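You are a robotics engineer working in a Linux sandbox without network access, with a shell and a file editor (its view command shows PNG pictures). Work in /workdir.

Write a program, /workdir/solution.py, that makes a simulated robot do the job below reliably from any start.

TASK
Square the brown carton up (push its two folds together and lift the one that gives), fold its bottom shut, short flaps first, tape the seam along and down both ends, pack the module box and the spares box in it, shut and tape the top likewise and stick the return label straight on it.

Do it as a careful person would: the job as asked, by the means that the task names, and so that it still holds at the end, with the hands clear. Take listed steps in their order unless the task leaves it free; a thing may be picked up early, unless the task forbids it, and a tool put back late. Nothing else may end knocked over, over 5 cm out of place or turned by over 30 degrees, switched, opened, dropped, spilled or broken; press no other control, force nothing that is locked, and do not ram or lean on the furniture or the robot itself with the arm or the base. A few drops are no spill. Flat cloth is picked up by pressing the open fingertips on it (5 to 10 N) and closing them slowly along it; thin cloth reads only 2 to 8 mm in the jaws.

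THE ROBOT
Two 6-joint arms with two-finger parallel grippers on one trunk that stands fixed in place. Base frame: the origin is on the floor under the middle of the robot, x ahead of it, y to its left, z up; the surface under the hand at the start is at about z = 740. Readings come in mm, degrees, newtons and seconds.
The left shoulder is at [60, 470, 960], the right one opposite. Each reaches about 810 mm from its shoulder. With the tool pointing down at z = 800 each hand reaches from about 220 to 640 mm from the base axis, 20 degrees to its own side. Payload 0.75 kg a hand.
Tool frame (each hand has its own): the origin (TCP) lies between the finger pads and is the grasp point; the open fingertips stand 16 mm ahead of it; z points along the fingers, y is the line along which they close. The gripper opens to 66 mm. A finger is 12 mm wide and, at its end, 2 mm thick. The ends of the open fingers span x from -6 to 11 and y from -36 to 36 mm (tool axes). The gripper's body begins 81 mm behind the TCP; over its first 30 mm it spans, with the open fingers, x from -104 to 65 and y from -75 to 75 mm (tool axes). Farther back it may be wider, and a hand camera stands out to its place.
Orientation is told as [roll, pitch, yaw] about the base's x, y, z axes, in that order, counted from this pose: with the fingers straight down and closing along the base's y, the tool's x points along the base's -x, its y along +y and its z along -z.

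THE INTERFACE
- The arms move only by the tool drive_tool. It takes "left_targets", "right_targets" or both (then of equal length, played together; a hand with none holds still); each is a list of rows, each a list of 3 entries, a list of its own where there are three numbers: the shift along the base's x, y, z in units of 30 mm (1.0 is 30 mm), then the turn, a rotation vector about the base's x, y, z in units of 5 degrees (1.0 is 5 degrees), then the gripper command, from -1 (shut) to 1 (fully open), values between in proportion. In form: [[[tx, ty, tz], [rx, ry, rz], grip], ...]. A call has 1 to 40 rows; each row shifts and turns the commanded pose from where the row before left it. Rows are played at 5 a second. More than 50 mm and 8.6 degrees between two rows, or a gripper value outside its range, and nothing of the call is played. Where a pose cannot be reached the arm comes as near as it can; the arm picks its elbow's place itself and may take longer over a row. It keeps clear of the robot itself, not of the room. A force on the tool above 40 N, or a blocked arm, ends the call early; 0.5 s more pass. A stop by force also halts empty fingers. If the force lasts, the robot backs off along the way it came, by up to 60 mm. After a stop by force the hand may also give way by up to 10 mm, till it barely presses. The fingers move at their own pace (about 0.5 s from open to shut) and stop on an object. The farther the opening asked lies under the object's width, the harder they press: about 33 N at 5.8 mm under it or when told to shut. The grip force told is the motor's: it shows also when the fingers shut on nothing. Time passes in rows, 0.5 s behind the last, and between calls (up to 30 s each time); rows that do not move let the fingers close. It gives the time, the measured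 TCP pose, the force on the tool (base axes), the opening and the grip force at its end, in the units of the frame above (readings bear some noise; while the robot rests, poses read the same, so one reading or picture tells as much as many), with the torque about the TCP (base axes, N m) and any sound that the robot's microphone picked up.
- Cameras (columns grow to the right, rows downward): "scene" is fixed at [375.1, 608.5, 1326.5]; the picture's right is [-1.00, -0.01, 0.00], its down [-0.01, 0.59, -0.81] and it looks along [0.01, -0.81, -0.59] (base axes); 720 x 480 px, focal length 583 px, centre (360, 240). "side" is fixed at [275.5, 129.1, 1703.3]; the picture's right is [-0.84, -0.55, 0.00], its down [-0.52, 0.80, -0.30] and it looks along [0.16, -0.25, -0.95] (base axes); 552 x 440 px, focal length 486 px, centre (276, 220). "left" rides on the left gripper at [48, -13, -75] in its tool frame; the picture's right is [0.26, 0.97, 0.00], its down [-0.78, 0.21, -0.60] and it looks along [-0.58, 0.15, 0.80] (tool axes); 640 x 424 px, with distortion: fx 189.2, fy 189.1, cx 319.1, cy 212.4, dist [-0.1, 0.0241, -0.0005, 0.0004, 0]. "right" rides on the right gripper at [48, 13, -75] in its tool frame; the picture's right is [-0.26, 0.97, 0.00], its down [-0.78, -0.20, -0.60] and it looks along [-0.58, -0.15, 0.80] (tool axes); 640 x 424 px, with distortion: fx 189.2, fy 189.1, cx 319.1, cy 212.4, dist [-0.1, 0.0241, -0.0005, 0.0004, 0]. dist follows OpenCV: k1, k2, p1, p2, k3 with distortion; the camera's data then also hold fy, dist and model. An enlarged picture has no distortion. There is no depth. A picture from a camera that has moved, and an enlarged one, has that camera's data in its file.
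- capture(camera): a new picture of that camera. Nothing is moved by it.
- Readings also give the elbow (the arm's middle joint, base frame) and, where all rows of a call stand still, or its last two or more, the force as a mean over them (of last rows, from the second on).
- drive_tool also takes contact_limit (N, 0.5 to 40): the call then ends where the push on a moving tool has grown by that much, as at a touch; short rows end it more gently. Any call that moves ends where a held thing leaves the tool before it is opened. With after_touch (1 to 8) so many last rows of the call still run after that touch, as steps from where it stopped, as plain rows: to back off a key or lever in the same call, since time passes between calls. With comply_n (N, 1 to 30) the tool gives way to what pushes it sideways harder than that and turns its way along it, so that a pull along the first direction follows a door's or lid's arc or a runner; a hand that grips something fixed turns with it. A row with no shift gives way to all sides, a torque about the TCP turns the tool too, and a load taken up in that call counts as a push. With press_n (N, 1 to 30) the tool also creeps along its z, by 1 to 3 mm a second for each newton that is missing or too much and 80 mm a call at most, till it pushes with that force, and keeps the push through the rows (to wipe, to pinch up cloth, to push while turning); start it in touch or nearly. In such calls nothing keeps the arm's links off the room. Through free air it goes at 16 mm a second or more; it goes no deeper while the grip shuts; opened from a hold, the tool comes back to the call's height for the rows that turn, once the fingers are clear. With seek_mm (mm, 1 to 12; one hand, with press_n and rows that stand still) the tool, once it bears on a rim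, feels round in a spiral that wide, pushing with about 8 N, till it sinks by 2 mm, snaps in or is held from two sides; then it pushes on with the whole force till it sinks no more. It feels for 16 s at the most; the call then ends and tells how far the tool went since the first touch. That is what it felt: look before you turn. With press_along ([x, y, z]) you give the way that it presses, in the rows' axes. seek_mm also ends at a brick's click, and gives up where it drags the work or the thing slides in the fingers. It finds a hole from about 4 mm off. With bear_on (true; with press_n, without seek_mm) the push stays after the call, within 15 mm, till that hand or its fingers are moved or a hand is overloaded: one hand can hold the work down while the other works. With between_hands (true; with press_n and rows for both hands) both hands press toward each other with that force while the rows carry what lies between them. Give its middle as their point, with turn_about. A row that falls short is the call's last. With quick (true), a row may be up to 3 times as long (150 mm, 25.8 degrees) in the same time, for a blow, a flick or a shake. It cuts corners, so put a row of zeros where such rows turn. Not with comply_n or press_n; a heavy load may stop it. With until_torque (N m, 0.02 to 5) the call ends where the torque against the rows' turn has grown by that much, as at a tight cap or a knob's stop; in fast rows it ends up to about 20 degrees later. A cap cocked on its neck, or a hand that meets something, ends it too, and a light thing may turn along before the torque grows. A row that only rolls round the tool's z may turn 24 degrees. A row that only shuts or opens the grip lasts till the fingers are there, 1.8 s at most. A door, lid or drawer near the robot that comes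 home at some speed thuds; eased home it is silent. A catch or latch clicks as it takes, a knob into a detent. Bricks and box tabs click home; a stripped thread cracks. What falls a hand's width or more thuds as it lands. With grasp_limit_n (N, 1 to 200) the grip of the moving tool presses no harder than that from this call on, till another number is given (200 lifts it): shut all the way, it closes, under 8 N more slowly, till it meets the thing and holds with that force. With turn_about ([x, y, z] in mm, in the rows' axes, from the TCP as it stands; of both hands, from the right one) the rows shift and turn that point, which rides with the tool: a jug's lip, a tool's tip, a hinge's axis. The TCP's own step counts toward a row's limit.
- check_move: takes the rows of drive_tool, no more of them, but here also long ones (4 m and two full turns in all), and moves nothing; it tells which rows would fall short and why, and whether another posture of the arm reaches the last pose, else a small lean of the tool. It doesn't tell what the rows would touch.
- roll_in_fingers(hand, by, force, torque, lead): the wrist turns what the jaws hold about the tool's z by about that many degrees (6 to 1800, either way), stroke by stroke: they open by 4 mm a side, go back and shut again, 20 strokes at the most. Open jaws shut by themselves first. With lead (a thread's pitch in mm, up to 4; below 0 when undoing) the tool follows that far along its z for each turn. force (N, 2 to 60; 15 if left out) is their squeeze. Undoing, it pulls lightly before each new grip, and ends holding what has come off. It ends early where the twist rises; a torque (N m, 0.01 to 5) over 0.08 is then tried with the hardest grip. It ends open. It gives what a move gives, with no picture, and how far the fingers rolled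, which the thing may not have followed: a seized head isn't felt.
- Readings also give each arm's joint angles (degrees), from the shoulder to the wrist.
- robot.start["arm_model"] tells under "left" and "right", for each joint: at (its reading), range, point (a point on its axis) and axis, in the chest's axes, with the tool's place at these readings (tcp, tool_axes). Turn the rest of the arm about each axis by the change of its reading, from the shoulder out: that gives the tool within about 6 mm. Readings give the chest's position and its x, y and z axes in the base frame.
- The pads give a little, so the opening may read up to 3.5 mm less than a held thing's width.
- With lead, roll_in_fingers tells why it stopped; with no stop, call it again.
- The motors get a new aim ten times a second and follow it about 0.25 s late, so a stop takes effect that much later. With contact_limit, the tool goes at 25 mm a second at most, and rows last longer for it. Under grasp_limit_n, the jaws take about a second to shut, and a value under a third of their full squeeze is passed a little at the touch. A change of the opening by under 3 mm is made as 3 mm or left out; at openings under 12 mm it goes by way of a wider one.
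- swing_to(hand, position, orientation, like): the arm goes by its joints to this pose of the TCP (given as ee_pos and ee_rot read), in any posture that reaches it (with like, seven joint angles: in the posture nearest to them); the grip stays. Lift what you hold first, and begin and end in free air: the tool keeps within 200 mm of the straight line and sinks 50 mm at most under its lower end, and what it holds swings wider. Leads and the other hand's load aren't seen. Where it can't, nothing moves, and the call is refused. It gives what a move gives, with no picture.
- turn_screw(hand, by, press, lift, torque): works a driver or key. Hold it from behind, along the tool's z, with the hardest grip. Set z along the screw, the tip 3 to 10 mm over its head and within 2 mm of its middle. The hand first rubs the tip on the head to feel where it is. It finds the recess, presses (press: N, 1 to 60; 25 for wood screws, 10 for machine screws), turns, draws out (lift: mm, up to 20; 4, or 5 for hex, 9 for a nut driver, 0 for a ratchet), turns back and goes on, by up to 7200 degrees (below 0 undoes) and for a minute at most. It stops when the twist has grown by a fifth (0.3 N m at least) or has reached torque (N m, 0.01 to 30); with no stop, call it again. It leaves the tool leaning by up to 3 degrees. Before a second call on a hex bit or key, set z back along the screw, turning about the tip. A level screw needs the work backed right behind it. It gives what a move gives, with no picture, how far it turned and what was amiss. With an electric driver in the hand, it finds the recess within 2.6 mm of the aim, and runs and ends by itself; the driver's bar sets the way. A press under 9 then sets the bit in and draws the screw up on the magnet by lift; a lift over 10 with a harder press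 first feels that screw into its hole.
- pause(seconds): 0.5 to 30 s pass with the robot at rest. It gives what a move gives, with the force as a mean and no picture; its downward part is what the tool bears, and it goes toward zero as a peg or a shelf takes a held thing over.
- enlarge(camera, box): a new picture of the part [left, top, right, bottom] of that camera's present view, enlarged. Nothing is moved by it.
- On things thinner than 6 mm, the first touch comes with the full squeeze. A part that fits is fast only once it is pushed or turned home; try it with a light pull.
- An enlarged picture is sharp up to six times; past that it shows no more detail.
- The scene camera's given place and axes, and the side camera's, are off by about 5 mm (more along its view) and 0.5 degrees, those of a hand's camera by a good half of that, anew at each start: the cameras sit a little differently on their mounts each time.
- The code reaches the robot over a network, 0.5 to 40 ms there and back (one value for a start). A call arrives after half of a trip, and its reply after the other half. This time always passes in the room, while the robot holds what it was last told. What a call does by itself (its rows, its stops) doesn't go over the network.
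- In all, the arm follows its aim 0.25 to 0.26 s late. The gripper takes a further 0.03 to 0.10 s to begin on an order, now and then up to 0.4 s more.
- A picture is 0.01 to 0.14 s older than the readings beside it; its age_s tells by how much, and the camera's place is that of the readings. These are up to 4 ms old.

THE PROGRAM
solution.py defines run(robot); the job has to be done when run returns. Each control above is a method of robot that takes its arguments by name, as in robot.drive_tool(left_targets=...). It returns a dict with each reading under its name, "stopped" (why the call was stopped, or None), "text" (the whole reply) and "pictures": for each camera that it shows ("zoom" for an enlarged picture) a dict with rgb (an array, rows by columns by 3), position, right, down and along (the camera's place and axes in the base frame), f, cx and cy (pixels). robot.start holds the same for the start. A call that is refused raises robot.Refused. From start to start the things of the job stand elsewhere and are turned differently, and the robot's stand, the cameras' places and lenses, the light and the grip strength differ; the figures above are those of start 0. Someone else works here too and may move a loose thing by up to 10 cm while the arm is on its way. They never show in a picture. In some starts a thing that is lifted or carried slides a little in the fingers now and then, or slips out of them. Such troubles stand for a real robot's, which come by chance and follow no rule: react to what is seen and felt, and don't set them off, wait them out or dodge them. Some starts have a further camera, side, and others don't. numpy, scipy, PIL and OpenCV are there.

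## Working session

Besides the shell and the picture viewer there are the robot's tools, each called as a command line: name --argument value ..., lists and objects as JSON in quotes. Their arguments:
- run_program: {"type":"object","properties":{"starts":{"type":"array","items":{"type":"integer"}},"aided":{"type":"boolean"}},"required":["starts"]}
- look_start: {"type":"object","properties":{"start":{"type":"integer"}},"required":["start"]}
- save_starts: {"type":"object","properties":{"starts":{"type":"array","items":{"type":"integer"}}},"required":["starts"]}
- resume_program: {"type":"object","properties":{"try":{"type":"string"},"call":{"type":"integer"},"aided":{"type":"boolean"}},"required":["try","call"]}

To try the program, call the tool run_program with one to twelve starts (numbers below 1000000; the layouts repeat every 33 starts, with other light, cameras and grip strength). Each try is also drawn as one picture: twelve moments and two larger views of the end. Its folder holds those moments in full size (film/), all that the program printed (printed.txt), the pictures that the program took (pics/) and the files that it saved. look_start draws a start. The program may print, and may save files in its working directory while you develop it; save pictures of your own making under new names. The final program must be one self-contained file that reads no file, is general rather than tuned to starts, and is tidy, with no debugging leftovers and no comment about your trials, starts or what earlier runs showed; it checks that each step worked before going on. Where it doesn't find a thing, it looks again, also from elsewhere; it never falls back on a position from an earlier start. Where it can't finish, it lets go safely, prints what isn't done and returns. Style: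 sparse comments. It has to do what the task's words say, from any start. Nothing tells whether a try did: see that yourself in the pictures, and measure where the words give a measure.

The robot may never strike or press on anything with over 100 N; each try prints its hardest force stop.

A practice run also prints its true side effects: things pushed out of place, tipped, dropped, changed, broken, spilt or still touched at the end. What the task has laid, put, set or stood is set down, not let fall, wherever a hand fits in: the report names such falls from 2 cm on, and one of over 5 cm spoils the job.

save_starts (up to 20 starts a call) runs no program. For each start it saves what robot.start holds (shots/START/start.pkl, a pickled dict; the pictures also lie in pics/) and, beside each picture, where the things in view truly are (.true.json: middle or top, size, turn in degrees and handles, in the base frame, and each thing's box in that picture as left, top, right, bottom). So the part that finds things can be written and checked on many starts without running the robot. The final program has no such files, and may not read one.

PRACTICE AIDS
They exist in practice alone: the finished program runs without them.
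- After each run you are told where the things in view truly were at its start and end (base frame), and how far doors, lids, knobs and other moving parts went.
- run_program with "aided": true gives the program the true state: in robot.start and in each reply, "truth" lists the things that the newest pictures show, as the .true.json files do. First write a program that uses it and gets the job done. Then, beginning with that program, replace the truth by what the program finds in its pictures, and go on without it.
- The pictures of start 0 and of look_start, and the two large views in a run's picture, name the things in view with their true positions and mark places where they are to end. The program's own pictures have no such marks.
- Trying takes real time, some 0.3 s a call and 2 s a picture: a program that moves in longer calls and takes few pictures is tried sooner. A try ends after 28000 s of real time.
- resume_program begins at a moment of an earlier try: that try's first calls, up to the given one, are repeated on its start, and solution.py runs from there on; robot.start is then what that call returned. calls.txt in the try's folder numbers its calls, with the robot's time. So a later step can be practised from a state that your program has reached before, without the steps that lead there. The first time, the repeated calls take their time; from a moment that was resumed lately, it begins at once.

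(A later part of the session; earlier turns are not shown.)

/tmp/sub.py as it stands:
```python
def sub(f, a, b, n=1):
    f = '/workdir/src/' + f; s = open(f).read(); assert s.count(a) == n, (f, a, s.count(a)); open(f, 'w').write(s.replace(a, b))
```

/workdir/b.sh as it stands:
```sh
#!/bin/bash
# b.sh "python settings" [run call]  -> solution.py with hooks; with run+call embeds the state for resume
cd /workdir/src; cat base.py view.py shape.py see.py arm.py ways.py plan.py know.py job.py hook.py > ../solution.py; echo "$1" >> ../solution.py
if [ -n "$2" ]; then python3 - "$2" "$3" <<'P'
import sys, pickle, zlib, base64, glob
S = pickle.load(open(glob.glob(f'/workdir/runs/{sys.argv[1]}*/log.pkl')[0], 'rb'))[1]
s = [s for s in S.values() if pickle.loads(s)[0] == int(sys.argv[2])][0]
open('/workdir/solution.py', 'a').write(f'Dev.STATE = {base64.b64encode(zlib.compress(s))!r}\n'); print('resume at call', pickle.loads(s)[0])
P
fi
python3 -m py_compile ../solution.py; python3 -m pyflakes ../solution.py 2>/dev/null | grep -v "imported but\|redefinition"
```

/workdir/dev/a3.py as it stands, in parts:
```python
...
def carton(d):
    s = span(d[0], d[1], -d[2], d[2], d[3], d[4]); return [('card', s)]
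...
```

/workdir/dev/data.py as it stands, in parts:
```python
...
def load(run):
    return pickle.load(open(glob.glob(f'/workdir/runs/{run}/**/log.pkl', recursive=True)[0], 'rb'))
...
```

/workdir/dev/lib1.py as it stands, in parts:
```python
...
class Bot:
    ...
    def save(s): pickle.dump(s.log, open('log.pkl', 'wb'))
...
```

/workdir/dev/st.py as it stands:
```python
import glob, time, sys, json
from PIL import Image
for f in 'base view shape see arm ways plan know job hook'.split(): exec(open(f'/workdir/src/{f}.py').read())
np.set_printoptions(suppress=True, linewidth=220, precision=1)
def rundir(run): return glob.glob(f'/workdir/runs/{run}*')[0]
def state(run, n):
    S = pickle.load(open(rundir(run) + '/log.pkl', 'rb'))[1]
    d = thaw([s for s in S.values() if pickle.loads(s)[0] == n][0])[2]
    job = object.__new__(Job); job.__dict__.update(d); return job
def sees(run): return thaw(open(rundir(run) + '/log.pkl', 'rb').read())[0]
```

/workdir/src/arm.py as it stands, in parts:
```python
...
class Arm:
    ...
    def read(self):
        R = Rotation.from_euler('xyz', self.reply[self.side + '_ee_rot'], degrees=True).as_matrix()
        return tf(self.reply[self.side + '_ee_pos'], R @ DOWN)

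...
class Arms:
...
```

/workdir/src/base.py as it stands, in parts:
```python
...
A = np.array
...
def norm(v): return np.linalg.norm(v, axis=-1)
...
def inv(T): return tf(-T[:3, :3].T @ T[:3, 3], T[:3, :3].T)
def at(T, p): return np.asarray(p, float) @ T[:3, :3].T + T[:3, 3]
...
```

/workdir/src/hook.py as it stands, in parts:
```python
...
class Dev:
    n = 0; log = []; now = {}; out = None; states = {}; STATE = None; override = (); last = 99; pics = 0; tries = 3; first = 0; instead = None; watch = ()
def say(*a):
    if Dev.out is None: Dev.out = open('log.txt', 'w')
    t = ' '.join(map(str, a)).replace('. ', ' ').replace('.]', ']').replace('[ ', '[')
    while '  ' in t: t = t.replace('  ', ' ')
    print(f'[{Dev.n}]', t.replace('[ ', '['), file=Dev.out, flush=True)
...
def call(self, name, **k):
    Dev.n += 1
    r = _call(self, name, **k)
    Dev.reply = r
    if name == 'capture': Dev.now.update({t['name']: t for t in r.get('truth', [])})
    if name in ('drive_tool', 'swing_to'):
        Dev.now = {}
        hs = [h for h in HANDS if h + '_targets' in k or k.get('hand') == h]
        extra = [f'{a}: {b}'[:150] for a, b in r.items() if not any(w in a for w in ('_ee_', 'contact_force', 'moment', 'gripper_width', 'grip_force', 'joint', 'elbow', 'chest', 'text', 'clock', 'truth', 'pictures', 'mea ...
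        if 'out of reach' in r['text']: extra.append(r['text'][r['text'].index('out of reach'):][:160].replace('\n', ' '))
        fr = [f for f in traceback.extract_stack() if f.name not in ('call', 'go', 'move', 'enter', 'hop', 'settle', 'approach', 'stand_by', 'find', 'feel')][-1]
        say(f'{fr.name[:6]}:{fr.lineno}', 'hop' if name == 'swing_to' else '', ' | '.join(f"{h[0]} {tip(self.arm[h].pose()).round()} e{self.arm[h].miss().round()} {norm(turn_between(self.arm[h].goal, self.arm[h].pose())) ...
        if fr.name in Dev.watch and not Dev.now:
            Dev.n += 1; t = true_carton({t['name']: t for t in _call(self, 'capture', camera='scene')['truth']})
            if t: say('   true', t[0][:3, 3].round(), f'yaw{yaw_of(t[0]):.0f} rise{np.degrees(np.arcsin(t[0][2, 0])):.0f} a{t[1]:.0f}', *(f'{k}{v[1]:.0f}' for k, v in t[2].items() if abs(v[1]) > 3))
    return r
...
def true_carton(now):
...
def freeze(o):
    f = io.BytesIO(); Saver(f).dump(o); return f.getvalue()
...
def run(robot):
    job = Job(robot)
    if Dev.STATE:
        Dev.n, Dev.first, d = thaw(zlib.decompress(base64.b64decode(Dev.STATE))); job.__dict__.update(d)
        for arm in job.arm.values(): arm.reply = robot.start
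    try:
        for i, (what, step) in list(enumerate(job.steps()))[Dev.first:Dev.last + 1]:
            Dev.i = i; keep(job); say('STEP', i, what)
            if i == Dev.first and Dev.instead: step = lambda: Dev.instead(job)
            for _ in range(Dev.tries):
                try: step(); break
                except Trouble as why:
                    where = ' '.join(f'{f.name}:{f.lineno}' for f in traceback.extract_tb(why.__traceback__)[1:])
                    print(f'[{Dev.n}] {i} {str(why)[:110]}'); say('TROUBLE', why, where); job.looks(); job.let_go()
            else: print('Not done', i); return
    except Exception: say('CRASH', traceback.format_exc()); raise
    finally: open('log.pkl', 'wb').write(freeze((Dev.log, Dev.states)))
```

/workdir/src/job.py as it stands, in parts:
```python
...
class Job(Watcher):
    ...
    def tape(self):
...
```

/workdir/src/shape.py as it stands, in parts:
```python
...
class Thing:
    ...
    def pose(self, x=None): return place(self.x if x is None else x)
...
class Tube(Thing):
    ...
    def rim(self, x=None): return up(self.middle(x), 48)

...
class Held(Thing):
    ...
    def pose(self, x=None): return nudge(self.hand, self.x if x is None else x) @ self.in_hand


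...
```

resume_program --try "089_start28" --call 243 --aided true

```text
start 28: the program ran to its end; ended at 1012 s after 257 calls; force stops 0; side effects: rc label is still touched; picture: runs/090_start28/film.png
truly, at the start (base frame, mm): brown carton middle [359.0, -160.0, 742.0], turned -90.0 degrees; module box middle [288.0, 29.0, 755.0], turned 1.0 degrees; brown carton inside top [317.0, -160.0, 813.0], turned -90.0 degrees; spares box middle [296.0, 159.0, 756.0], turned -97.0 degrees; return label middle [446.0, 105.0, 815.0], turned -68.0 degrees; label feeder middle [477.0, 117.0, 777.0], turned -68.0 degrees; brown carton back wall middle [358.0, -300.0, 751.0], turned to 178.0 degrees (shut 90.0, open 0.0); brown carton left wall middle [359.0, -130.0, 748.0], turned to 2.0 degrees (shut 90.0, open 0.0); brown carton back bottom flap middle [274.0, -300.0, 751.0], turned to 0.0 degrees (shut 90.0, open 0.0); brown carton back top flap middle [442.0, -301.0, 751.0], turned to 0.0 degrees (shut 90.0, open 0.0); brown carton right wall middle [358.0, -330.0, 744.0], turned to 2.0 degrees (shut 90.0, open 0.0); brown carton front bottom flap middle [275.0, -160.0, 742.0], turned to 0.0 degrees (shut 90.0, open 0.0); brown carton left bottom flap middle [279.0, -130.0, 748.0], turned to 0.0 degrees (shut 90.0, open 0.0); power socket middle [325.0, 310.0, 749.0], turned 3.0 degrees; guide pin middle [390.0, 310.0, 753.0], turned -87.0 degrees; brown carton front top flap middle [443.0, -161.0, 742.0], turned to 0.0 degrees (shut 90.0, open 0.0)
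truly, at the end (base frame, mm): brown carton middle [433.0, -129.0, 790.0], turned -47.0 degrees; module box middle [380.0, -178.0, 762.0], turned -47.0 degrees; spares box middle [381.0, -179.0, 793.0], turned 133.0 degrees; return label middle [216.0, -232.0, 873.0], turned 102.0 degrees; brown carton left top flap middle [335.0, -129.0, 834.0], turned to 89.7 degrees (shut 90.0, open 0.0); brown carton back top flap middle [353.0, -202.0, 838.0], turned to 89.9 degrees (shut 90.0, open 0.0); brown carton back wall middle [327.0, -226.0, 790.0], turned to 89.4 degrees (shut 90.0, open 0.0); brown carton left wall middle [311.0, -103.0, 790.0], turned to 90.6 degrees (shut 90.0, open 0.0); brown carton front top flap middle [407.0, -153.0, 838.0], turned to 90.0 degrees (shut 90.0, open 0.0); brown carton back bottom flap middle [353.0, -202.0, 742.0], turned to 90.0 degrees (shut 90.0, open 0.0); brown carton right top flap middle [426.0, -226.0, 834.0], turned to 89.7 degrees (shut 90.0, open 0.0); brown carton front bottom flap middle [407.0, -153.0, 742.0], turned to 90.0 degrees (shut 90.0, open 0.0); brown carton right bottom flap middle [426.0, -226.0, 745.0], turned to 89.7 degrees (shut 90.0, open 0.0); brown carton right wall middle [450.0, -252.0, 790.0], turned to 90.6 degrees (shut 90.0, open 0.0); label feeder middle [477.0, 117.0, 777.0], turned -68.0 degrees; blue tape gun middle [516.0, -558.0, 769.0], turned 6.0 degrees
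truly, parts that move: brown carton back wall turns from 90 (shut) to 0 (open) degrees: 178 at the start, 89.1 to 178 on the way, 89.4 at the end; brown carton left wall turns from 90 (shut) to 0 (open) degrees: 2 at the start, 2 to 90.9 on the way, 90.6 at the end; brown carton back bottom flap turns from 90 (shut) to 0 (open) degrees: 0 at the start, 0 to 90.3 on the way, 90 at the end; brown carton back top flap turns from 90 (shut) to 0 (open) degrees: 0 at the start, -59.2 to 90.4 on the way, 89.9 at the end; brown carton right wall turns from 90 (shut) to 0 (open) degrees: 2 at the start, 2 to 90.9 on the way, 90.6 at the end; brown carton front bottom flap turns from 90 (shut) to 0 (open) degrees: 0 at the start, 0 to 90.2 on the way, 90 at the end; brown carton left bottom flap turns from 90 (shut) to 0 (open) degrees: 0 at the start, 0 to 90 on the way, 89.7 at the end; brown carton front top flap turns from 90 (shut) to 0 (open) degrees: 0 at the start, -57.1 to 90.3 on the way, 90 at the end
[497] 9 swing_to was refused: it found no way there; nothing moved
Not done 9
```

```bash
cd /workdir; ./L 090 0 | grep -v "find\|stand_" | cut -c1-150
```

```text
[243] STEP 5 spreading its flaps
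[244] slide:1610 r [275 -223 1002] e[-2 1 0] 1d F[3 4 0] w40.0
[245] slide:1611 l [327 53 944] e[1 1 -2] F[6 -7 -2] o
[246] slide:1611 r [303 -90 944] e[-1 0 0] F[-7 -9 -2] w40.0
[249] SEE carton upright [364 -129 -122 89 0 2 3 4] m0.92 n217 err [-1 0 0 0 0 2 1 4] z790 up1.000
[250] slide:1611 r [303 -89 944] e[-1 1 0] F[-5 -9 -3] w40.0
[251] slide:1612 r [303 -89 885] e[-1 1 0] F[2 1 4] w40.0
[252] pinch:1594 r [303 -89 884] e[-1 1 0] F[1 1 7] w2.5
[253] slide:1614 r [328 -227 884] e[-1 0 0] 1d F[3 3 4] w2.5
[254] unpinc:1599 r [328 -228 884] e[-1 0 0] F[0 1 2] w36.5
[255] unpinc:1600 r [329 -227 945] e[1 1 1] F[1 2 -6] w36.5
[256] slide:1617 l [326 -67 1003] e[1 -1 1] F[-5 11 -4] o | r [288 -262 1003] e[0 0 1] F[5 5 3] w36.5
[259] SEE carton upright [379 -177 -47 89 2 1 1 3] m0.89 n245 err [-2 1 0 0 2 1 0 3] z790 up1.000
[260] spread:1623 l [325 -66 1002] e[1 0 1] 1d F[-6 13 -3] w40.0 | r [288 -262 1002] e[0 0 0] 1d F[6 4 4] w39.5
[261] spread:1624 l [372 -68 938] e[-2 0 -3] F[-1 2 3] w40.0 | r [357 -256 942] e[1 1 -1] F[-8 -4 -3] w39.5
[264] SEE carton upright [379 -177 -47 89 1 1 2 2] m0.87 n194 err [-2 0 -1 0 1 1 0 2] z790 up1.000
[265] spread:1624 l [372 -68 937] e[-1 1 -3] F[0 0 2] w40.0 | r [358 -255 942] e[1 1 0] F[-8 -2 -1] w39.5
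[266] spread:1625 l [398 -94 893] e[0 -1 1] F[-7 13 -1] w40.0 | r [346 -246 884] e[0 0 0] F[2 0 5] w39.5
[267] pinch:1594 l [399 -94 893] e[1 -1 2] F[-3 6 2] w2.5 | r [346 -246 884] e[0 0 -1] F[0 -2 5] w2.5
[268] spread:1627 l [436 -61 868] e[4 1 2] 1d F[-10 9 5] w2.5 | r [317 -272 862] e[0 0 0] F[2 0 9] w2.5
[269] spread:1628 l [421 -74 886] e[4 0 1] 1d F[2 0 0] w2.5 | r [329 -262 878] e[0 -1 -1] 1d F[-8 -3 2] w2.5
[270] unpinc:1599 l [420 -75 886] e[2 0 2] 1d F[-2 1 -4] w36.5 | r [329 -261 877] e[0 0 -1] 1d F[-6 -4 0] w36.5
[271] unpinc:1600 l [413 -32 924] e[1 2 -4] F[10 -11 -3] w36.5 | r [321 -293 931] e[2 -1 2] F[0 0 -5] w36.5
[272] spread:1631 l [326 -67 999] e[1 -1 -2] F[1 -2 -5] w36.5 | r [288 -264 1002] e[-1 -2 1] F[2 1 -5] w36.5
[275] SEE carton upright [379 -177 -47 89 -28 0 -25 4] m0.91 n259 err [-2 0 0 0 0 0 1 4] z790 up1.000
[275] STEP 6 packing the module box
[276] pack:1655 l [338 328 956] e[0 0 3] F[7 -4 2] w36.5
[277] pack:1655 r [376 131 927] e[0 -1 -2] F[-7 -15 -1] w36.5
[280] SEE module box [449 272 -157] m0.96 n111 err [-1 1 0] z755 t0
[281] carry:1305 l [338 329 955] e[0 0 2] F[1 -3 1] o
[282] carry:1306 l [465 277 828] e[2 -1 -1] F[-9 4 1] o | r [461 7 1018] e[1 0 0] F[5 4 -3] w36.5
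[285] SEE module box [448 273 -157] m0.95 n88 err [-2 2 0] z755 t0
[286] carry:1306 l [462 278 826] e[1 0 -3] F[9 -5 -3] o
[287] carry:1308 l [462 279 783] e[0 1 1] F[1 -1 4] o
[288] carry:1310 l [462 279 754] e[1 1 0] F[1 -1 3] o
[289] carry:1311 l [460 280 752] e[-1 2 -2] F[1 -1 5] w50.8
[290] carry:1317 l [283 18 871] e[-1 -2 2] F[-7 12 -2] w50.8
[292] HELD module box [0.2 0.7 0.4] [0.2 0.9 0.2] err [-1 1 -3] yaw 0 tilt 1
[293] carry:1321 l [284 18 871] e[0 -3 2] 1d F[0 -1 0] w50.8
[294] carry:1322 l [284 23 867] e[0 2 -2] F[2 -2 0] w50.8
[295] carry:1322 l [283 23 867] e[0 2 -2] F[-1 5 -3] w50.8
[296] carry:1322 l [283 22 869] e[0 0 0] F[0 3 -2] w50.8
[297] carry:1323 l [283 19 778] e[0 -3 6] 1d F[1 -1 2] w50.8
[298] carry:1325 l [282 20 757] e[-1 -1 3] 1d F[0 1 2] w50.8
[299] carry:1330 l [282 20 756] e[-1 -1 3] 1d F[-2 3 3] o
[300] carry:1331 l [282 19 869] e[-1 -2 0] F[1 -2 -6] o
[301] park:1343 l [219 129 954] e[1 0 1] F[3 -8 0] o
[302] park:1343 r [221 -100 953] e[0 0 0] F[5 10 1] w36.5
[305] SEE module box [270 14 -158] m0.94 n89 err [-1 1 -1] z755 t0
[306] carry:1305 r [221 -100 952] e[0 -1 -1] F[5 8 1] o
[307] carry:1306 l [203 159 929] e[-1 2 0] F[2 -6 -2] o | r [284 19 830] e[0 -1 1] F[1 2 2] o
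[310] SEE module box [270 14 -158] m0.94 n100 err [-1 1 -1] z755 t0
[311] carry:1306 r [284 19 829] e[0 -1 0] F[-2 -5 2] o
[312] carry:1308 r [285 21 785] e[1 1 3] F[0 3 4] o
[313] carry:1309 r [283 21 782] e[-1 1 0] F[1 3 4] o
[314] carry:1310 r [283 20 754] e[-1 0 0] F[2 2 4] o
[315] carry:1311 r [283 20 754] e[-1 0 0] F[0 1 6] w50.8
[316] carry:1317 r [391 -190 955] e[1 -1 -4] F[11 10 0] w50.8
[319] SEE carton upright [378 -177 -47 89 -25 0 -26 3] m0.80 n187 err [-2 0 0 0 2 0 1 3] z790 up1.000
[321] HELD module box [1.2 0.2 0.1] [0 0.1 0.4] err [0 0 -1] yaw 0 tilt 0
[322] carry:1321 r [390 -190 955] e[1 -2 -4] F[6 6 -2] w50.8
[323] carry:1322 r [391 -188 959] e[1 0 0] F[4 2 -6] w50.8
[324] carry:1323 r [389 -187 781] e[0 1 2] F[2 2 2] w50.8
[325] carry:1325 r [389 -187 761] e[-1 0 1] F[-2 -2 5] w50.8
[326] carry:1330 r [389 -187 761] e[-1 0 1] F[-2 -1 5] o
[327] carry:1331 r [390 -188 959] e[0 0 0] F[1 0 -5] o
[327] STEP 7 packing the spares box
[328] pack:1655 l [217 261 953] e[-1 1 -1] F[2 -5 1] o | r [251 42 953] e[0 -2 -1] F[1 4 4] o
[331] SEE spares box [295 160 -97] m0.94 n96 err [-1 1 0] z756 t0
[332] carry:1305 l [217 261 953] e[-1 1 -1] F[2 -3 -1] o
[333] carry:1306 r [128 23 1061] e[-1 -1 0] F[1 1 -5] o
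[334] carry:1306 l [296 175 831] e[0 -1 0] F[-5 7 1] o
[337] SEE spares box [294 160 -97] m0.96 n115 err [-2 1 0] z756 t0
[338] carry:1306 l [296 175 831] e[0 -1 0] F[-4 4 -1] o
[339] carry:1308 l [295 177 783] e[-1 2 -1] F[2 -1 5] o
[340] carry:1310 l [295 176 756] e[-1 1 0] F[1 -2 3] o
[341] carry:1311 l [295 177 755] e[-1 2 -1] 1d F[1 -1 4] w49.2
[342] carry:1317 l [269 -26 832] e[0 -2 1] F[-6 15 -2] w49.2
[344] HELD spares box [-2.7 0.7 0.7] [0.2 0.1 0.3] err [-2 0 -2] yaw 0 tilt 1
[345] carry:1321 l [270 -25 832] e[-1 -3 1] F[-4 6 -2] w49.2
[346] carry:1322 l [271 -21 830] e[0 2 -1] F[1 -4 0] w49.2
[347] carry:1323 l [272 -20 778] e[1 3 3] F[1 -2 1] w49.2
[348] carry:1325 l [272 -19 755] e[1 3 -1] F[1 -2 2] w49.2
[349] carry:1330 l [271 -18 755] e[0 4 -1] 1d F[-4 11 2] o
[350] carry:1331 l [273 -20 829] e[2 3 -2] 1d F[2 -3 -6] o
[351] park:1343 r [203 -145 955] e[-1 0 1] F[3 8 1] o
[352] park:1343 l [210 87 955] e[1 0 1] F[3 -10 -1] o
[355] SEE spares box [257 -26 -158] m0.91 n59 err [-1 1 0] z756 t0
[356] carry:1305 r [203 -146 955] e[-1 -1 1] F[1 6 1] o
[357] carry:1306 l [198 120 930] e[-1 0 0] F[2 -9 -1] o
[358] carry:1306 r [271 -19 832] e[0 1 1] F[0 2 4] o
[359] carry:1306 r [270 -20 831] e[0 1 0] F[1 3 4] o
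[362] SEE spares box [257 -26 -158] m0.85 n64 err [-1 1 0] z756 t0
[363] carry:1306 r [270 -21 829] e[-1 -1 -2] F[1 3 3] o
[364] carry:1308 r [271 -18 785] e[0 2 1] F[1 1 3] o
[365] carry:1309 r [270 -21 781] e[-1 -1 -3] F[0 2 2] o
[366] carry:1309 r [271 -21 784] e[0 -1 0] F[-6 -12 1] o
[367] carry:1310 r [272 -22 756] e[1 -2 0] F[-2 -3 3] o
[368] carry:1311 r [271 -24 753] e[0 -4 -3] 1d F[-2 -4 4] w49.2
[369] carry:1317 r [392 -192 960] e[1 -4 -1] F[11 9 -2] w49.2
[372] SEE carton upright [379 -177 -47 89 -25 0 -25 3] m0.84 n224 err [-3 0 0 0 3 0 1 3] z790 up1.000
[374] HELD spares box [1.2 0.5 -2.1] [0.1 0.1 1.1] err [-1 0 -1] yaw 0 tilt 1
[375] carry:1321 r [391 -192 960] e[1 -4 -1] F[3 1 -4] w49.2
[376] carry:1322 r [391 -189 961] e[0 -1 0] F[-9 -9 -5] w49.2
[377] carry:1323 r [390 -188 810] e[-1 -1 1] F[2 2 2] w49.2
[378] carry:1325 r [389 -189 791] e[-1 -1 1] F[1 1 2] w49.2
[379] carry:1330 r [389 -189 790] e[-1 -1 1] F[0 0 3] o
[380] carry:1331 r [391 -187 961] e[1 1 0] F[0 0 -5] o
[380] STEP 8 shutting and taping its top
[380] MARK shut
[381] shut:1458 l [199 123 930] e[1 2 1] F[1 -2 -1] | r [392 -187 961] e[1 1 0] F[0 0 -6] o
[382] shut:1459 r [437 -242 938] e[1 -2 -1] F[0 0 3] o
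[383] shut:1459 l [269 -113 959] e[-1 1 2] F[-2 14 -2]
[386] SEE carton upright [378 -177 -47 89 -25 0 -24 3] m0.87 n236 err [-3 0 0 0 2 0 3 3] z790 up1.000
[387] shut:1459 l [269 -114 959] e[-2 1 1] F[-2 13 -1] | r [437 -243 936] e[1 -2 -2] F[-1 -1 2] o
[388] shut:1459 l [269 -115 888] e[-1 0 0] F[0 -1 5] | r [438 -242 889] e[2 -1 1] F[2 2 4] o
[389] shut:1462 l [281 -125 891] e[1 0 1] F[-4 15 0] | r [430 -233 890] e[1 -1 -1] F[12 7 -2] o
[390] shut:1463 l [291 -137 893] e[1 -1 4] 1d F[-6 17 2] | r [420 -222 889] e[1 0 -1] F[15 6 -2] o
[391] shut:1464 l [311 -153 829] e[3 2 0] 1d F[4 -9 3] | r [390 -190 822] e[1 1 0] F[2 2 7] o
[392] shut:1466 r [392 -189 818] e[13 -10 9] 2d F[3 -3 22] o
[393] shut:1467 l [280 -125 931] e[-1 0 -5] 1d F[2 -10 -4] | r [392 -189 818] e[13 -10 9] 2d F[-2 -7 24] o
[396] SEE carton upright [379 -178 -47 88 -25 102 -21 100] m0.90 n172 err [-2 0 0 -1 3 -8 6 17] z790 up1.000
[397] shut:1474 l [363 -26 924] e[-16 -13 -3] 6d F[8 -11 -4]
[398] shut:1474 l [378 -13 924] e[-1 0 -3] F[8 -9 -3]
[399] shut:1475 l [379 -12 924] e[-1 1 -4] 1d F[5 -6 -5] w36.0
[400] shut:1476 l [395 -56 880] e[0 2 0] F[-5 8 4] w36.0
[401] pinch:1594 l [395 -56 880] e[0 1 0] F[-6 8 3] w2.5
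[402] shut:1478 l [356 -92 873] e[2 2 5] 3d F[-4 14 15] w3.5
[403] shut:1479 r [380 -180 919] e[1 -1 0] F[2 1 -6] o
[404] shut:1480 r [380 -180 922] e[1 0 2] F[1 0 -5]
[405] shut:1482 r [294 -276 932] e[2 -2 3] F[8 3 1]
[408] SEE carton upright [377 -177 -47 89 -26 83 49 80] m0.90 n151 err [-3 0 0 0 1 -4 0 -6] z790 up1.000
[409] shut:1485 r [293 -274 881] e[2 0 1] F[3 0 5]
[410] shut:1486 r [300 -267 889] e[1 -2 0] 1d F[-6 -4 -1]
[411] shut:1487 l [352 -97 867] e[-3 -2 -1] 1d F[-1 12 11] w2.5 | r [343 -229 897] e[4 0 0] 1d F[-9 -7 1]
[412] shut:1488 l [364 -85 881] e[-2 0 1] F[4 -16 -3] w2.5 | r [366 -207 842] e[2 0 -1] F[6 4 14]
[413] shut:1490 l [364 -85 881] e[-2 0 1] F[1 -1 0] o
[414] shut:1491 l [360 -121 899] e[1 1 2] F[-6 13 2] o
[415] shut:1492 l [349 -130 846] e[6 7 1] 2d F[2 -3 23] o
[416] shut:1493 r [367 -207 941] e[3 -1 -2] F[0 0 -6]
[417] shut:1495 r [289 -263 991] e[1 -1 1] F[6 4 3]
[420] SEE carton upright [378 -178 -47 90 91 90 94 90] m0.91 n202 err [-2 0 0 1 1 0 7 0] z790 up1.000
[420] MARK tape
[421] take_g:1502 r [289 -263 991] e[1 -1 1] 1d F[5 4 1] w49.5
[422] take_g:1503 r [414 -353 882] e[-69 230 71] 80d F[-7 1 1] w49.5
[423] take_g:1503 r [483 -581 809] e[0 2 -2] 1d F[-7 4 4] w49.5
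[426] SEE tape gun [513 -560 6] m0.85 n177 err [-1 1 0] z769 t0
[427] take_g:1503 r [485 -580 810] e[1 -1 -1] 1d F[-2 -1 3] w49.5
[428] take_g:1504 r [482 -580 783] e[0 0 1] 1d F[-7 2 3] w49.5
[429] take_g:1506 r [481 -580 754] e[-1 0 0] 1d F[-6 2 5] w49.5
[430] take_g:1507 r [481 -580 754] e[-1 0 0] F[-6 2 6] w21.8
[431] take_g:1512 r [485 -580 811] e[2 0 0] F[8 -5 -13] w21.8
[432] HELD tape gun [2 -1.1 0.8] [0 -3.4 0.2] err centre [0 1 0] handle [0 3 1]
[433] tape:1534 r [564 -378 990] e[1 -24 5] 37d F[-11 2 -5] w21.8
[434] tape:1534 r [563 -355 987] e[0 0 2] F[0 0 0] w21.8
[437] HELD tape gun [0.6 0.2 0.2] [0.3 -1.3 0 ] err centre [2 1 1] handle [3 2 1]
[438] tape:1537 r [568 -358 921] e[0 1 1] 1d F[-13 2 -2] w21.8
[439] tape:1538 r [569 -358 918] e[1 0 -2] F[13 -3 -6] w21.8
[440] tape:1538 r [567 -359 917] e[0 -1 -3] F[14 -1 -8] w21.8
[441] tape:1538 r [566 -358 918] e[-2 0 -2] F[5 0 -10] w21.8
[442] tape:1539 r [556 -345 920] e[0 1 1] F[16 -2 -8] w21.8
[443] tape:1540 l [349 -130 845] e[6 7 0] 1d F[-6 13 21] o | r [553 -343 922] e[-4 3 2] 1d F[14 -5 -8] w22.0 heard: rip
[444] tape:1541 r [552 -340 963] e[-4 6 1] 2d F[6 -3 -11] w22.0 heard: rip
[445] tape:1542 l [349 -130 845] e[6 7 0] 1d F[-2 8 20] o | r [543 -325 992] e[-8 15 1] 3d F[2 0 -10] w22.0 heard: rip
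[446] tape:1543 r [508 -291 1007] e[-5 8 2] 1d F[14 0 -4] w22.0
[447] tape:1544 r [493 -278 1005] e[-5 4 -4] 1d F[13 1 -2] w22.0
[448] tape:1545 r [445 -227 1018] e[-6 5 -5] 2d F[10 3 -3] w22.0
[449] tape:1546 l [343 -134 870] e[0 3 -5] 1d F[1 -1 -7] o
[450] tape:1547 l [376 -87 876] e[3 2 1] 1d F[-8 10 1] w33.0
[451] tape:1548 l [374 -87 846] e[1 2 3] F[2 -1 5] w33.2
[452] tape:1549 l [374 -87 845] e[1 2 2] 1d F[2 -3 23] w32.8
[453] tape:1550 r [255 -27 1001] e[-10 4 -1] 2d F[1 -11 -3] w21.8 heard: snap, rip, rip, rip, rip
[454] tape:1551 l [374 -87 845] e[1 2 2] 2d F[4 -5 22] w32.2 | r [215 20 947] e[-2 0 7] 1d F[2 -13 -2] w21.8
[455] tape:1552 r [223 11 947] e[0 -3 6] 1d F[-4 19 -6] w22.0 heard: rip
[456] tape:1553 r [224 10 911] e[1 -4 10] 2d F[-4 5 1] w22.0 heard: rip, snap, rip
[457] tape:1554 r [271 -41 958] e[-1 -1 10] 2d F[-4 15 -2] w22.2 heard: rip, snap
[458] tape:1555 l [374 -87 845] e[2 2 2] 1d F[4 -2 18] w33.5 | r [243 -11 947] e[-3 0 4] 1d F[0 -11 -4] w22.2
[459] tape:1556 r [414 -193 1089] e[0 -2 4] 1d F[-8 -6 -9] w22.0
[459] MARK put_gun
[460] put_gu:1516 r [512 -376 1036] e[28 204 225] 85d F[3 0 -10] w21.8
[461] put_gu:1516 r [483 -580 811] e[0 0 0] F[-3 0 -1] w21.8
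[462] put_gu:1517 r [483 -578 783] e[1 2 1] F[-8 3 0] w21.8
[463] put_gu:1520 r [481 -579 754] e[-1 1 -1] F[-8 3 9] w22.0
[464] put_gu:1521 r [482 -579 754] e[0 1 -2] 1d F[-6 1 3] w49.8
[465] put_gu:1523 r [481 -580 808] e[-2 0 -3] 1d F[8 -3 -7] w49.8
[466] tape:1558 l [374 -87 852] e[1 2 -6] 1d F[2 -3 -6] w33.0
[467] tape:1559 l [374 -86 897] e[1 3 -6] F[1 -1 -7] o
[468] seal:1565 l [325 -66 990] e[0 0 0] 1d F[7 -15 0] o | r [340 -290 912] e[53 -27 -78] 85d F[0 1 -6] w49.8
[469] seal:1565 l [325 -66 991] e[0 0 1] 1d F[6 -10 0] o | r [287 -263 990] e[-1 -1 0] F[2 0 -6] w49.8
[472] SEE carton upright [378 -177 -47 90 90 90 90 90] m0.98 n254 err [-2 0 0 1 0 0 0 0] z790 up1.000
[472] STEP 9 labelling it
[473] label:1663 l [369 197 994] e[0 1 0] F[7 -7 2] o
[474] label:1663 r [387 10 992] e[-4 -1 -2] 1d F[-7 -10 -3] w49.8
[477] SEE label feeder [445 106 -69] m0.97 n241 err [-1 1 -1] z815 t0
[478] label:1665 l [368 198 994] e[0 1 0] F[5 -5 1] w26.0
[479] label:1666 r [419 -5 993] e[-1 0 -1] F[-9 -9 -3] w49.8
[480] label:1666 l [350 188 878] e[-2 118 3] 97d F[-3 6 1] w26.0
[481] label:1666 l [350 70 874] e[-2 0 -1] 1d F[-2 10 2] w26.0
[484] SEE label feeder [445 107 -69] m0.96 n281 err [-1 2 -1] z815 t0
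[485] label:1666 l [350 70 874] e[-2 0 -1] 1d F[1 -4 -1] w26.0
[486] label:1667 l [380 85 823] e[-1 4 0] 1d F[-2 9 4] w26.0
[487] label:1668 l [381 79 823] e[1 -2 0] F[-3 10 5] w26.0
[488] label:1668 l [380 80 822] e[0 -1 -1] F[2 -11 -6] w26.0
[489] label:1669 l [412 94 814] e[0 0 -1] F[-1 1 3] w26.0
[490] label:1670 l [414 94 818] e[1 0 3] 1d F[-3 1 10] w1.2
[491] label:1671 l [414 95 824] e[2 1 -3] F[3 -10 -8]
[492] label:1672 l [404 90 862] e[1 0 -3] F[3 -10 -7]
[493] label:1673 l [353 71 921] e[1 0 -4] F[0 -1 -6]
[494] label:1680 r [287 -263 991] e[-1 -1 1] F[6 5 3] w49.8
[495] label:1680 l [201 -158 926] e[-9 46 34] 64d F[1 -4 -4]
[496] label:1680 l [211 -203 891] e[1 2 -1] F[-4 10 4]
[497] TROUBLE swing_to was refused: it found no way there; nothing moved label:1680 approach:1271 enter:834 hop:808 call:1750 call:749
[500] MARK let_go
```

```bash
cd /workdir; cat mont.py; ls runs/090_start28/pics | grep png | tail -22 | tr '\n' ' '; ls runs/088_start28/pics | grep png | tail -12 | tr '\n' ' '; python3 -c "
import json,glob
print(open(sorted(glob.glob('runs/090_start28/pics/*left.json'))[-1]).read()[:600])"
```

```text
import sys
from PIL import Image
# usage: mont.py out cols scale files...
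out,cols,scale=sys.argv[1],int(sys.argv[2]),float(sys.argv[3])
ims=[Image.open(f).convert('RGB') for f in sys.argv[4:]]
ims=[im.resize((int(im.width*scale),int(im.height*scale)),Image.LANCZOS) for im in ims]
w=max(i.width for i in ims);h=max(i.height for i in ims)
W=Image.new('RGB',(w*cols,h*((len(ims)+cols-1)//cols)))
for i,im in enumerate(ims): W.paste(im,(i%cols*w,i//cols*h))
W.save(out)
460_left.png 461_right.png 462_scene.png 466_left.png 467_right.png 468_scene.png 474_right.png 477_right.png 478_left.png 479_scene.png 513_left.png 514_right.png 515_scene.png 518_left.png 519_right.png 520_scene.png 525_left.png 526_right.png 527_scene.png 541_left.png 542_right.png 543_scene.png 207_right.png 208_left.png 209_scene.png 243_left.png 244_right.png 245_scene.png 253_left.png 254_right.png 255_scene.png 263_left.png 264_right.png 265_scene.png {"position": [186.5, -104.9, 903.8], "right": [0.9351, 0.2722, -0.2273], "down": [0.206, 0.1046, 0.9729], "along": [0.2886, -0.9566, 0.0417], "f": 189.2, "cx": 319.1, "cy": 212.4, "fy": 189.1, "dist": [-0.1, 0.0241, -0.0005, 0.0004, 0], "model": "radial", "age_s": 0.024}
```

```bash
cd /workdir; cd src; PYTHONPATH=/tmp python3 - <<'E'
from sub import sub
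sub('hook.py', "    Dev.reply = r\n", "    Dev.reply = r\n    if name == 'capture': Dev.shots.append((Dev.n, k['camera']))\n")
sub('hook.py', "Dev.n += 1; t = true_carton(", "Dev.n += 1; Dev.shots.append((Dev.n, 'scene')); t = true_carton(")
sub('hook.py', "watch = ()", "watch = (); shots = []")
sub('hook.py', "freeze((Dev.log, Dev.states))", "freeze((Dev.log, Dev.states, Dev.shots))")
E
cd ..; cat >> dev/st.py <<'E'
def pics(run):
    shots = pickle.load(open(rundir(run) + '/log.pkl', 'rb'))[2]
    files = sorted(glob.glob(rundir(run) + '/pics/*.png'), key=lambda f: int(f.split('/')[-1].split('_')[0]))[-len(shots):]
    assert all(f.endswith(c + '.png') for f, (_, c) in zip(files, shots))
    return {n: f for f, (n, _) in zip(files, shots)}
def rgb(f): return A(Image.open(f).convert('RGB'))
def lit(run, views):
    P = pics(run)
    for v in views: v.rgb = rgb(P[v.n])
    return views
def sheet(ims, cols, out='/tmp/o.png'):
    h, w = max(i.shape[0] for i in ims), max(i.shape[1] for i in ims); W = np.zeros((h * -(-len(ims) // cols), w * cols, 3), np.uint8)
    for k, i in enumerate(ims): W[k // cols * h:k // cols * h + i.shape[0], k % cols * w:k % cols * w + i.shape[1]] = i
    Image.fromarray(W).save(out)
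E
python3 - <<'E'
from PIL import Image
import numpy as np
fs=['runs/088_start28/pics/243_left.png','runs/088_start28/pics/244_right.png','runs/088_start28/pics/245_scene.png','runs/090_start28/pics/513_left.png','runs/090_start28/pics/514_right.png','runs/090_start28/pics/515_scene.png']
W=Image.new('RGB',(1350,800))
for i,f in enumerate(fs):
    im=Image.open(f).convert('RGB'); c=(320,150) if 'scene' not in f else (350,200)
    W.paste(im.crop((c[0]-112,c[1]-100,c[0]+113,c[1]+100)).resize((450,400),Image.LANCZOS),(i%3*450,i//3*400))
W.save('/tmp/o.png')
E
```

```text
(no output)
```

View /tmp/o.png

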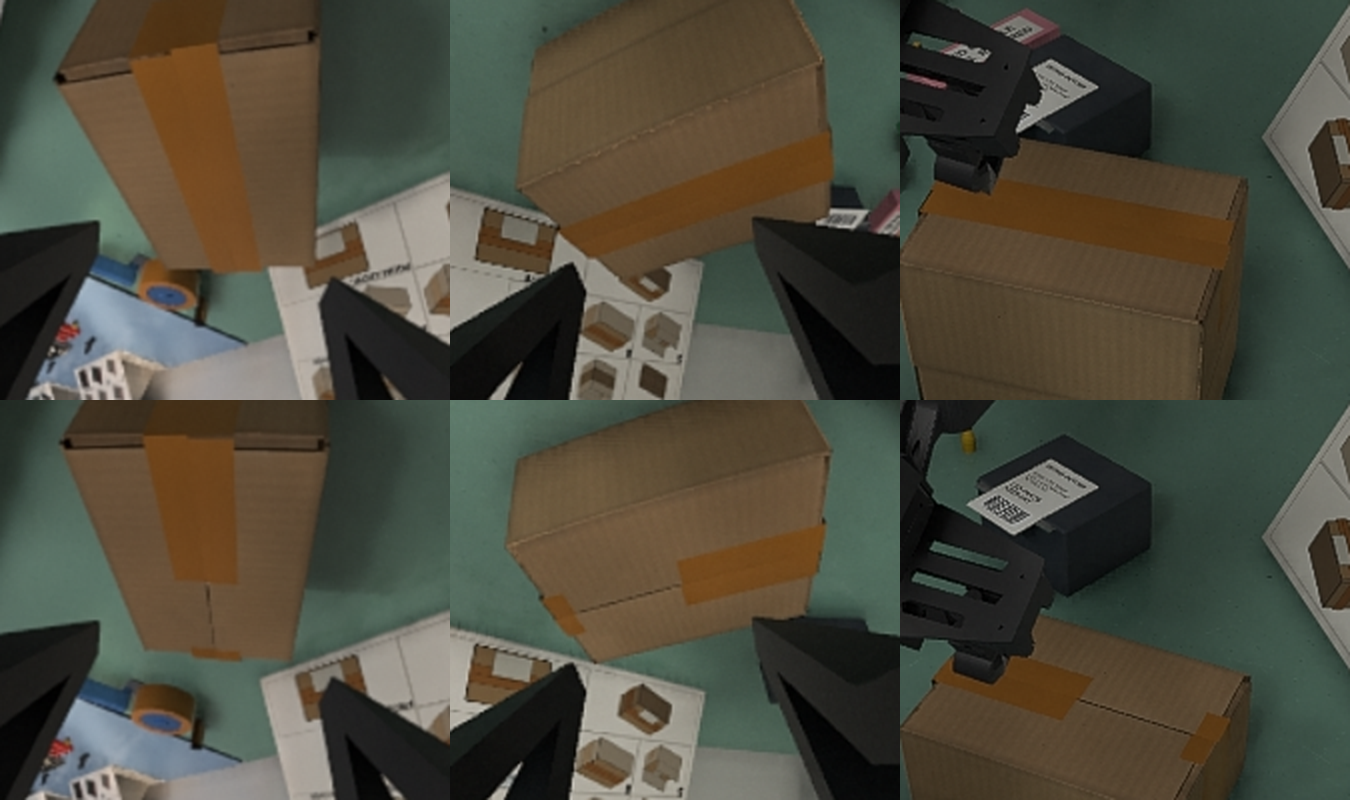

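```bash
cd /workdir; grep -l "snap\b" runs/0[5-8]*/log.txt | tr '\n' ' '; sed -n '30,75p' dev/job3.py; for r in $(grep -l "rip" runs/0[5-7]*/log.txt); do echo == $r; grep -E "rip|snap" $r | sed -e 's/.*\(r \[\)/\1/' | cut -c1-120; done | tail -60
```

```text
runs/061_start28/log.txt runs/069_start28/log.txt runs/072_start28/log.txt runs/077_start28/log.txt runs/088_start28/log.txt def tape(b, G):
    B, _, _ = true_pose(b); U = opening(B); ex = U[:3, 0]
    b.go(right=tf([0, -120, 30]) @ b.cmd['right'])
    H = pick_gun(b, G); b.point['right'] = at(H, ROLLER)
    T = lambda X, z, lean: U @ gun_pose([X, 0, z], 180, lean) @ inv(H)
    def see(X, z=0):
        b.snap('s', 'scene', centre=at(U, [X, 0, z]), size=130)
        b.say('roller', at(inv(U) @ b.pose('right') @ H, ROLLER).round(1))
    b.enter(floor=U[2, 3] + 45, right=[T(150, 0, 25), T(116, -45, 35), T(116, 14, 30), T(0, 14, 0), T(-112, 14, -45), T(-116, -60, -58), T(-116, -60, -30)])
    b.go(right=T(132, -45, 35)); b.settle('right')
    b.go(right=T(115.5, -45, 35), step=5); b.go(fr=-6 * ex, fl=4 * ex - 14 * EZ, rows=4, hold=1); see(100)
    b.go(right=T(115.5, -2, 35), step=6); b.go(right=T(112, 22, 33), fr=-4 * ex, fl=-14 * EZ, step=4)
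    b.go(right=T(75, 20, 25), fr=-2 * ex, step=6); b.go(right=T(65, 15.5, 20), fr=-2 * ex - 5 * EZ, rows=3)
    b.go(right=T(25, 15.5, 10), step=8, hold=1); see(30)
    S = lambda z: U @ tool([-70, 55, z], -50, 45, 0)
    b.go(left=up(b.cmd['left'], 30), fl=0 * EZ, step=10); b.go(left=S(35), gl=0)
    b.go(left=S(3.5), step=8); b.go(fl=-16 * EZ, rows=3, hold=1); see(0)
    b.go(right=[T(-50, 15.5, -20), T(-85, 15.5, -45)], step=8, hold=1); see(-80)
    b.go(right=[T(-112, 15, -50), T(-124, 3, -55), T(-124, -20, -58)], fr=0 * EZ, fl=-3 * ex - 16 * EZ, step=5, hold=1); see(-100)
    b.go(right=T(-115.5, -20, -58), fr=6 * ex, rows=4, hold=1)
    b.go(right=T(-115.5, -60, -58), step=4, hold=1); see(-100, -30)
    b.go(right=T(-115.5, -60, -30), turn=3, hold=1)
    b.go(right=T(-140, -60, -35), fr=0 * ex, fl=-10 * EZ, step=8); see(-100, -30)
    b.go(right=[T(-140, 50, -25), T(0, 70, 0)]); b.go(right=tf([0, -150, 30]) @ b.cmd['right'])
    put_gun(b, G)
    b.go(left=up(b.cmd['left'], 15), fl=0 * EZ, step=5); b.go(left=up(b.cmd['left'], 45), gl=1)
== runs/059_start28/log.txt
r [ 401 -345 976] e[ 2 -11 -4] 2d F[ 3 -4 -12] w22.0 heard: rip
r [ 401 -344 997] e[ 1 -10 -3] 3d F[ 2 -3 -13] w22.0 heard: rip
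== runs/060_start28/log.txt
r [ 401 -313 1052] e[ 1 -3 1] 1d F[-7 -5 -8] w22.0 heard: rip, rip
r [ 402 -104 1098] e[ 0 -2 6] 1d F[ -5 -12 -6] w22.0 heard: rip
== runs/065_start28/log.txt
r [ 584 -302 1023] e[-4 5 -6] 2d F[ 7 -3 -10] w22.0 heard: rip, rip
r [ 557 -287 1060] e[ 7 -14 -6] 2d F[16 -1 7] w22.0 heard: rip
r [ 492 -237 1073] e[ 21 -31 -16] 7d F[21 -2 0] w24.8 heard: rip
r [ 265 -31 1066] e[-3 -0 -8] 2d F[ 1 -10 -4] w23.0 heard: rip, rip
r [ 253 -20 1062] e[-3 1 -9] 2d F[ 1 -11 -3] w23.0 heard: rip
r [ 221  12 1040] e[ 2 1 12] 2d F[-1 1 6] w22.0 heard: rip
r [ 240  2 1035] e[17 -6 9] 4d F[-1 11 1] w22.0 | l [376 -67 913] e[-2 4 2] 3d F[ 5 -6 15] w31.5 heard: rip
r [ 242  2 1010] e[19 -6 19] 8d F[-0 2 10] w23.8 heard: rip
r [ 259 -13 1028] e[18 -5 18] 9d F[-2 12 6] w24.8 heard: rip
r [ 282 -32 1047] e[20 -6 22] 9d F[-2 11 9] w25.8 heard: rip
== runs/066_start28/log.txt
r [ 587 -302 1020] e[-3 5 -8] 2d F[ 7 -3 -12] w22.0 heard: rip, rip
r [ 578 -285 1050] e[-5 17 -7] 3d F[ 3 1 -9] w22.0 | l [ 351 -119 914] e[5 5 1] 1d F[ 4 -9 22] w65.2 heard: rip
r [ 524 -251 1072] e[ 1 1 -3] 1d F[15 1 5] w22.0 heard: rip
r [ 470 -202 1084] e[-1 6 -5] 2d F[12 4 4] w21.8 heard: rip, rip
== runs/067_start28/log.txt
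r [ 260 -27 1073] e[-5 6 -1] 1d F[ 1 -10 -2] w21.8 heard: rip, rip, rip, rip
r [ 222  7 1029] e[3 2 3] 1d F[-6 18 -2] w22.0 | l [375 -72 913] e[1 1 2] 1d F[ 8 -8 23] w32.8 heard: rip
== runs/071_start28/log.txt
r [ 217  11 1021] e[3 1 2] 2d F[-6 17 -3] w22.0 heard: rip
r [ 217  10 1007] e[ 2 0 -0] 1d F[-6 18 -4] w22.0 heard: rip
r [218  9 993] e[ 4 -1 -2] 1d F[-5 19 -7] w22.0 heard: rip
== runs/072_start28/log.txt
r [ 216  11 1010] e[1 1 1] 1d F[-5 18 -5] w22.0 heard: rip
r [216  9 977] e[ 2 -0 8] 2d F[-6 5 3] w22.0 heard: rip
r [ 268 -33 1021] e[-2 4 5] 2d F[-5 17 -0] w22.5 heard: snap
== runs/077_start28/log.txt
r [ 575 -341 906] e[-3 2 -8] 2d F[ 9 -5 -8] w22.0 heard: rip
r [ 576 -338 948] e[ -2  5 -10] 2d F[ 6 -4 -12] w22.0 heard: snap, rip, rip
r [ 538 -304 998] e[ 6 -6 -2] 1d F[17 -3 -2] w22.0 heard: rip
r [ 518 -280 999] e[ 1 2 -5] 2d F[13 -0 2] w22.0 heard: rip
r [ 466 -230 1012] e[-2 5 -6] 2d F[10 2 4] w22.0 heard: rip, rip
r [277 -46 999] e[-3 4 -3] 1d F[ 0 -10  1] w22.0 heard: rip, rip, rip, rip, rip
r [232 -4 935] e[ 2 -1 -3] 1d F[-6 17 -7] w22.0 heard: rip
r [233 -5 902] e[ 2 -2 4] 1d F[-5 6 2] w22.0 heard: rip, snap, rip
r [ 433 -199 1078] e[ 3 -2 -3] 1d F[-9 -5 -8] w22.2 heard: snap
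```

```bash
cd /workdir; cat > /tmp/x.py <<'E'
Dev.tries = 1; Dev.override = ('lying','inverted','upright'); Dev.last = Dev.LAST = 8
from PIL import Image
def zoom(job, cam, p, size, tag=''):
    pic = job.robot.start['pictures'][cam] if cam in job.robot.start.get('pictures', {}) else None
    if not hasattr(job, 'pic_' + cam): setattr(job, 'pic_' + cam, {k: v for k, v in job.robot.capture(camera=cam)['pictures'][cam].items() if k != 'rgb'})
    c = getattr(job, 'pic_' + cam); d = A(p) - c['position']; z = d @ c['along']
    u, v, r = c['cx'] + c['f'] * (d @ c['right']) / z, c['cy'] + c['f'] * (d @ c['down']) / z, c['f'] * size / z
    im = job.robot.enlarge(camera=cam, box=[int(u - r), int(v - r * .75), int(u + r), int(v + r * .75)])['pictures']['zoom']['rgb']
    Image.fromarray(im).save(f'z{Dev.n}{cam[:2]}{tag}.png')
_go = Arms.go
def go(self, *a, **k):
    _go(self, *a, **k)
    if traceback.extract_stack()[-2].name == 'tape' and norm(self.right.point) > 50:
        p = at(self.right.pose(), self.right.point); say('   roller', at(inv(self.carton.rim()), p).round(1))
        zoom(self, 'scene', p, 90); zoom(self, 'side', p, 110)
Arms.go = go
Dev.instead = lambda job: job.tape()
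E
./b.sh "$(cat /tmp/x.py)" 090 420
```

```text
resume at call 420
```

resume_program --try "090_start28" --call 420 --aided true

```text
start 28: the program ran to its end; ended at 943 s after 86 calls; force stops 0; side effects: none; picture: runs/091_start28/film.png
truly, at the start (base frame, mm): brown carton middle [359.0, -160.0, 742.0], turned -90.0 degrees; module box middle [288.0, 29.0, 755.0], turned 1.0 degrees; brown carton inside top [317.0, -160.0, 813.0], turned -90.0 degrees; spares box middle [296.0, 159.0, 756.0], turned -97.0 degrees; return label middle [446.0, 105.0, 815.0], turned -68.0 degrees; label feeder middle [477.0, 117.0, 777.0], turned -68.0 degrees; brown carton back wall middle [358.0, -300.0, 751.0], turned to 178.0 degrees (shut 90.0, open 0.0); brown carton left wall middle [359.0, -130.0, 748.0], turned to 2.0 degrees (shut 90.0, open 0.0); brown carton back bottom flap middle [274.0, -300.0, 751.0], turned to 0.0 degrees (shut 90.0, open 0.0); brown carton back top flap middle [442.0, -301.0, 751.0], turned to 0.0 degrees (shut 90.0, open 0.0); brown carton right wall middle [358.0, -330.0, 744.0], turned to 2.0 degrees (shut 90.0, open 0.0); brown carton front bottom flap middle [275.0, -160.0, 742.0], turned to 0.0 degrees (shut 90.0, open 0.0); brown carton left bottom flap middle [279.0, -130.0, 748.0], turned to 0.0 degrees (shut 90.0, open 0.0); power socket middle [325.0, 310.0, 749.0], turned 3.0 degrees; guide pin middle [390.0, 310.0, 753.0], turned -87.0 degrees; brown carton front top flap middle [443.0, -161.0, 742.0], turned to 0.0 degrees (shut 90.0, open 0.0)
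truly, at the end (base frame, mm): brown carton middle [433.0, -127.0, 790.0], turned -46.0 degrees; return label middle [446.0, 105.0, 815.0], turned -68.0 degrees; blue tape gun middle [516.0, -558.0, 769.0], turned 7.0 degrees; brown carton left top flap middle [334.0, -129.0, 834.0], turned to 90.0 degrees (shut 90.0, open 0.0); brown carton front top flap middle [407.0, -152.0, 838.0], turned to 90.3 degrees (shut 90.0, open 0.0); brown carton left wall middle [310.0, -103.0, 790.0], turned to 90.6 degrees (shut 90.0, open 0.0); brown carton back top flap middle [354.0, -201.0, 838.0], turned to 90.2 degrees (shut 90.0, open 0.0); brown carton right top flap middle [426.0, -224.0, 834.0], turned to 90.0 degrees (shut 90.0, open 0.0); brown carton back wall middle [328.0, -225.0, 790.0], turned to 89.4 degrees (shut 90.0, open 0.0); brown carton right wall middle [451.0, -250.0, 790.0], turned to 90.6 degrees (shut 90.0, open 0.0); label feeder middle [477.0, 117.0, 777.0], turned -68.0 degrees; leaflet middle [729.0, -167.0, 873.0], turned -96.0 degrees; power socket middle [325.0, 310.0, 749.0], turned 3.0 degrees
truly, parts that move: brown carton back wall turns from 90 (shut) to 0 (open) degrees: 178 at the start, 89.1 to 178 on the way, 89.4 at the end; brown carton left wall turns from 90 (shut) to 0 (open) degrees: 2 at the start, 2 to 90.9 on the way, 90.6 at the end; brown carton back bottom flap turns from 90 (shut) to 0 (open) degrees: 0 at the start, 0 to 90.3 on the way, 90 at the end; brown carton back top flap turns from 90 (shut) to 0 (open) degrees: 0 at the start, -59.2 to 90.4 on the way, 90.2 at the end; brown carton right wall turns from 90 (shut) to 0 (open) degrees: 2 at the start, 2 to 90.9 on the way, 90.6 at the end; brown carton front bottom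 flap turns from 90 (shut) to 0 (open) degrees: 0 at the start, 0 to 90.2 on the way, 90 at the end; brown carton left bottom flap turns from 90 (shut) to 0 (open) degrees: 0 at the start, 0 to 89.9 on the way, 89.7 at the end; brown carton front top flap turns from 90 (shut) to 0 (open) degrees: 0 at the start, -57.1 to 90.3 on the way, 90.3 at the end
```

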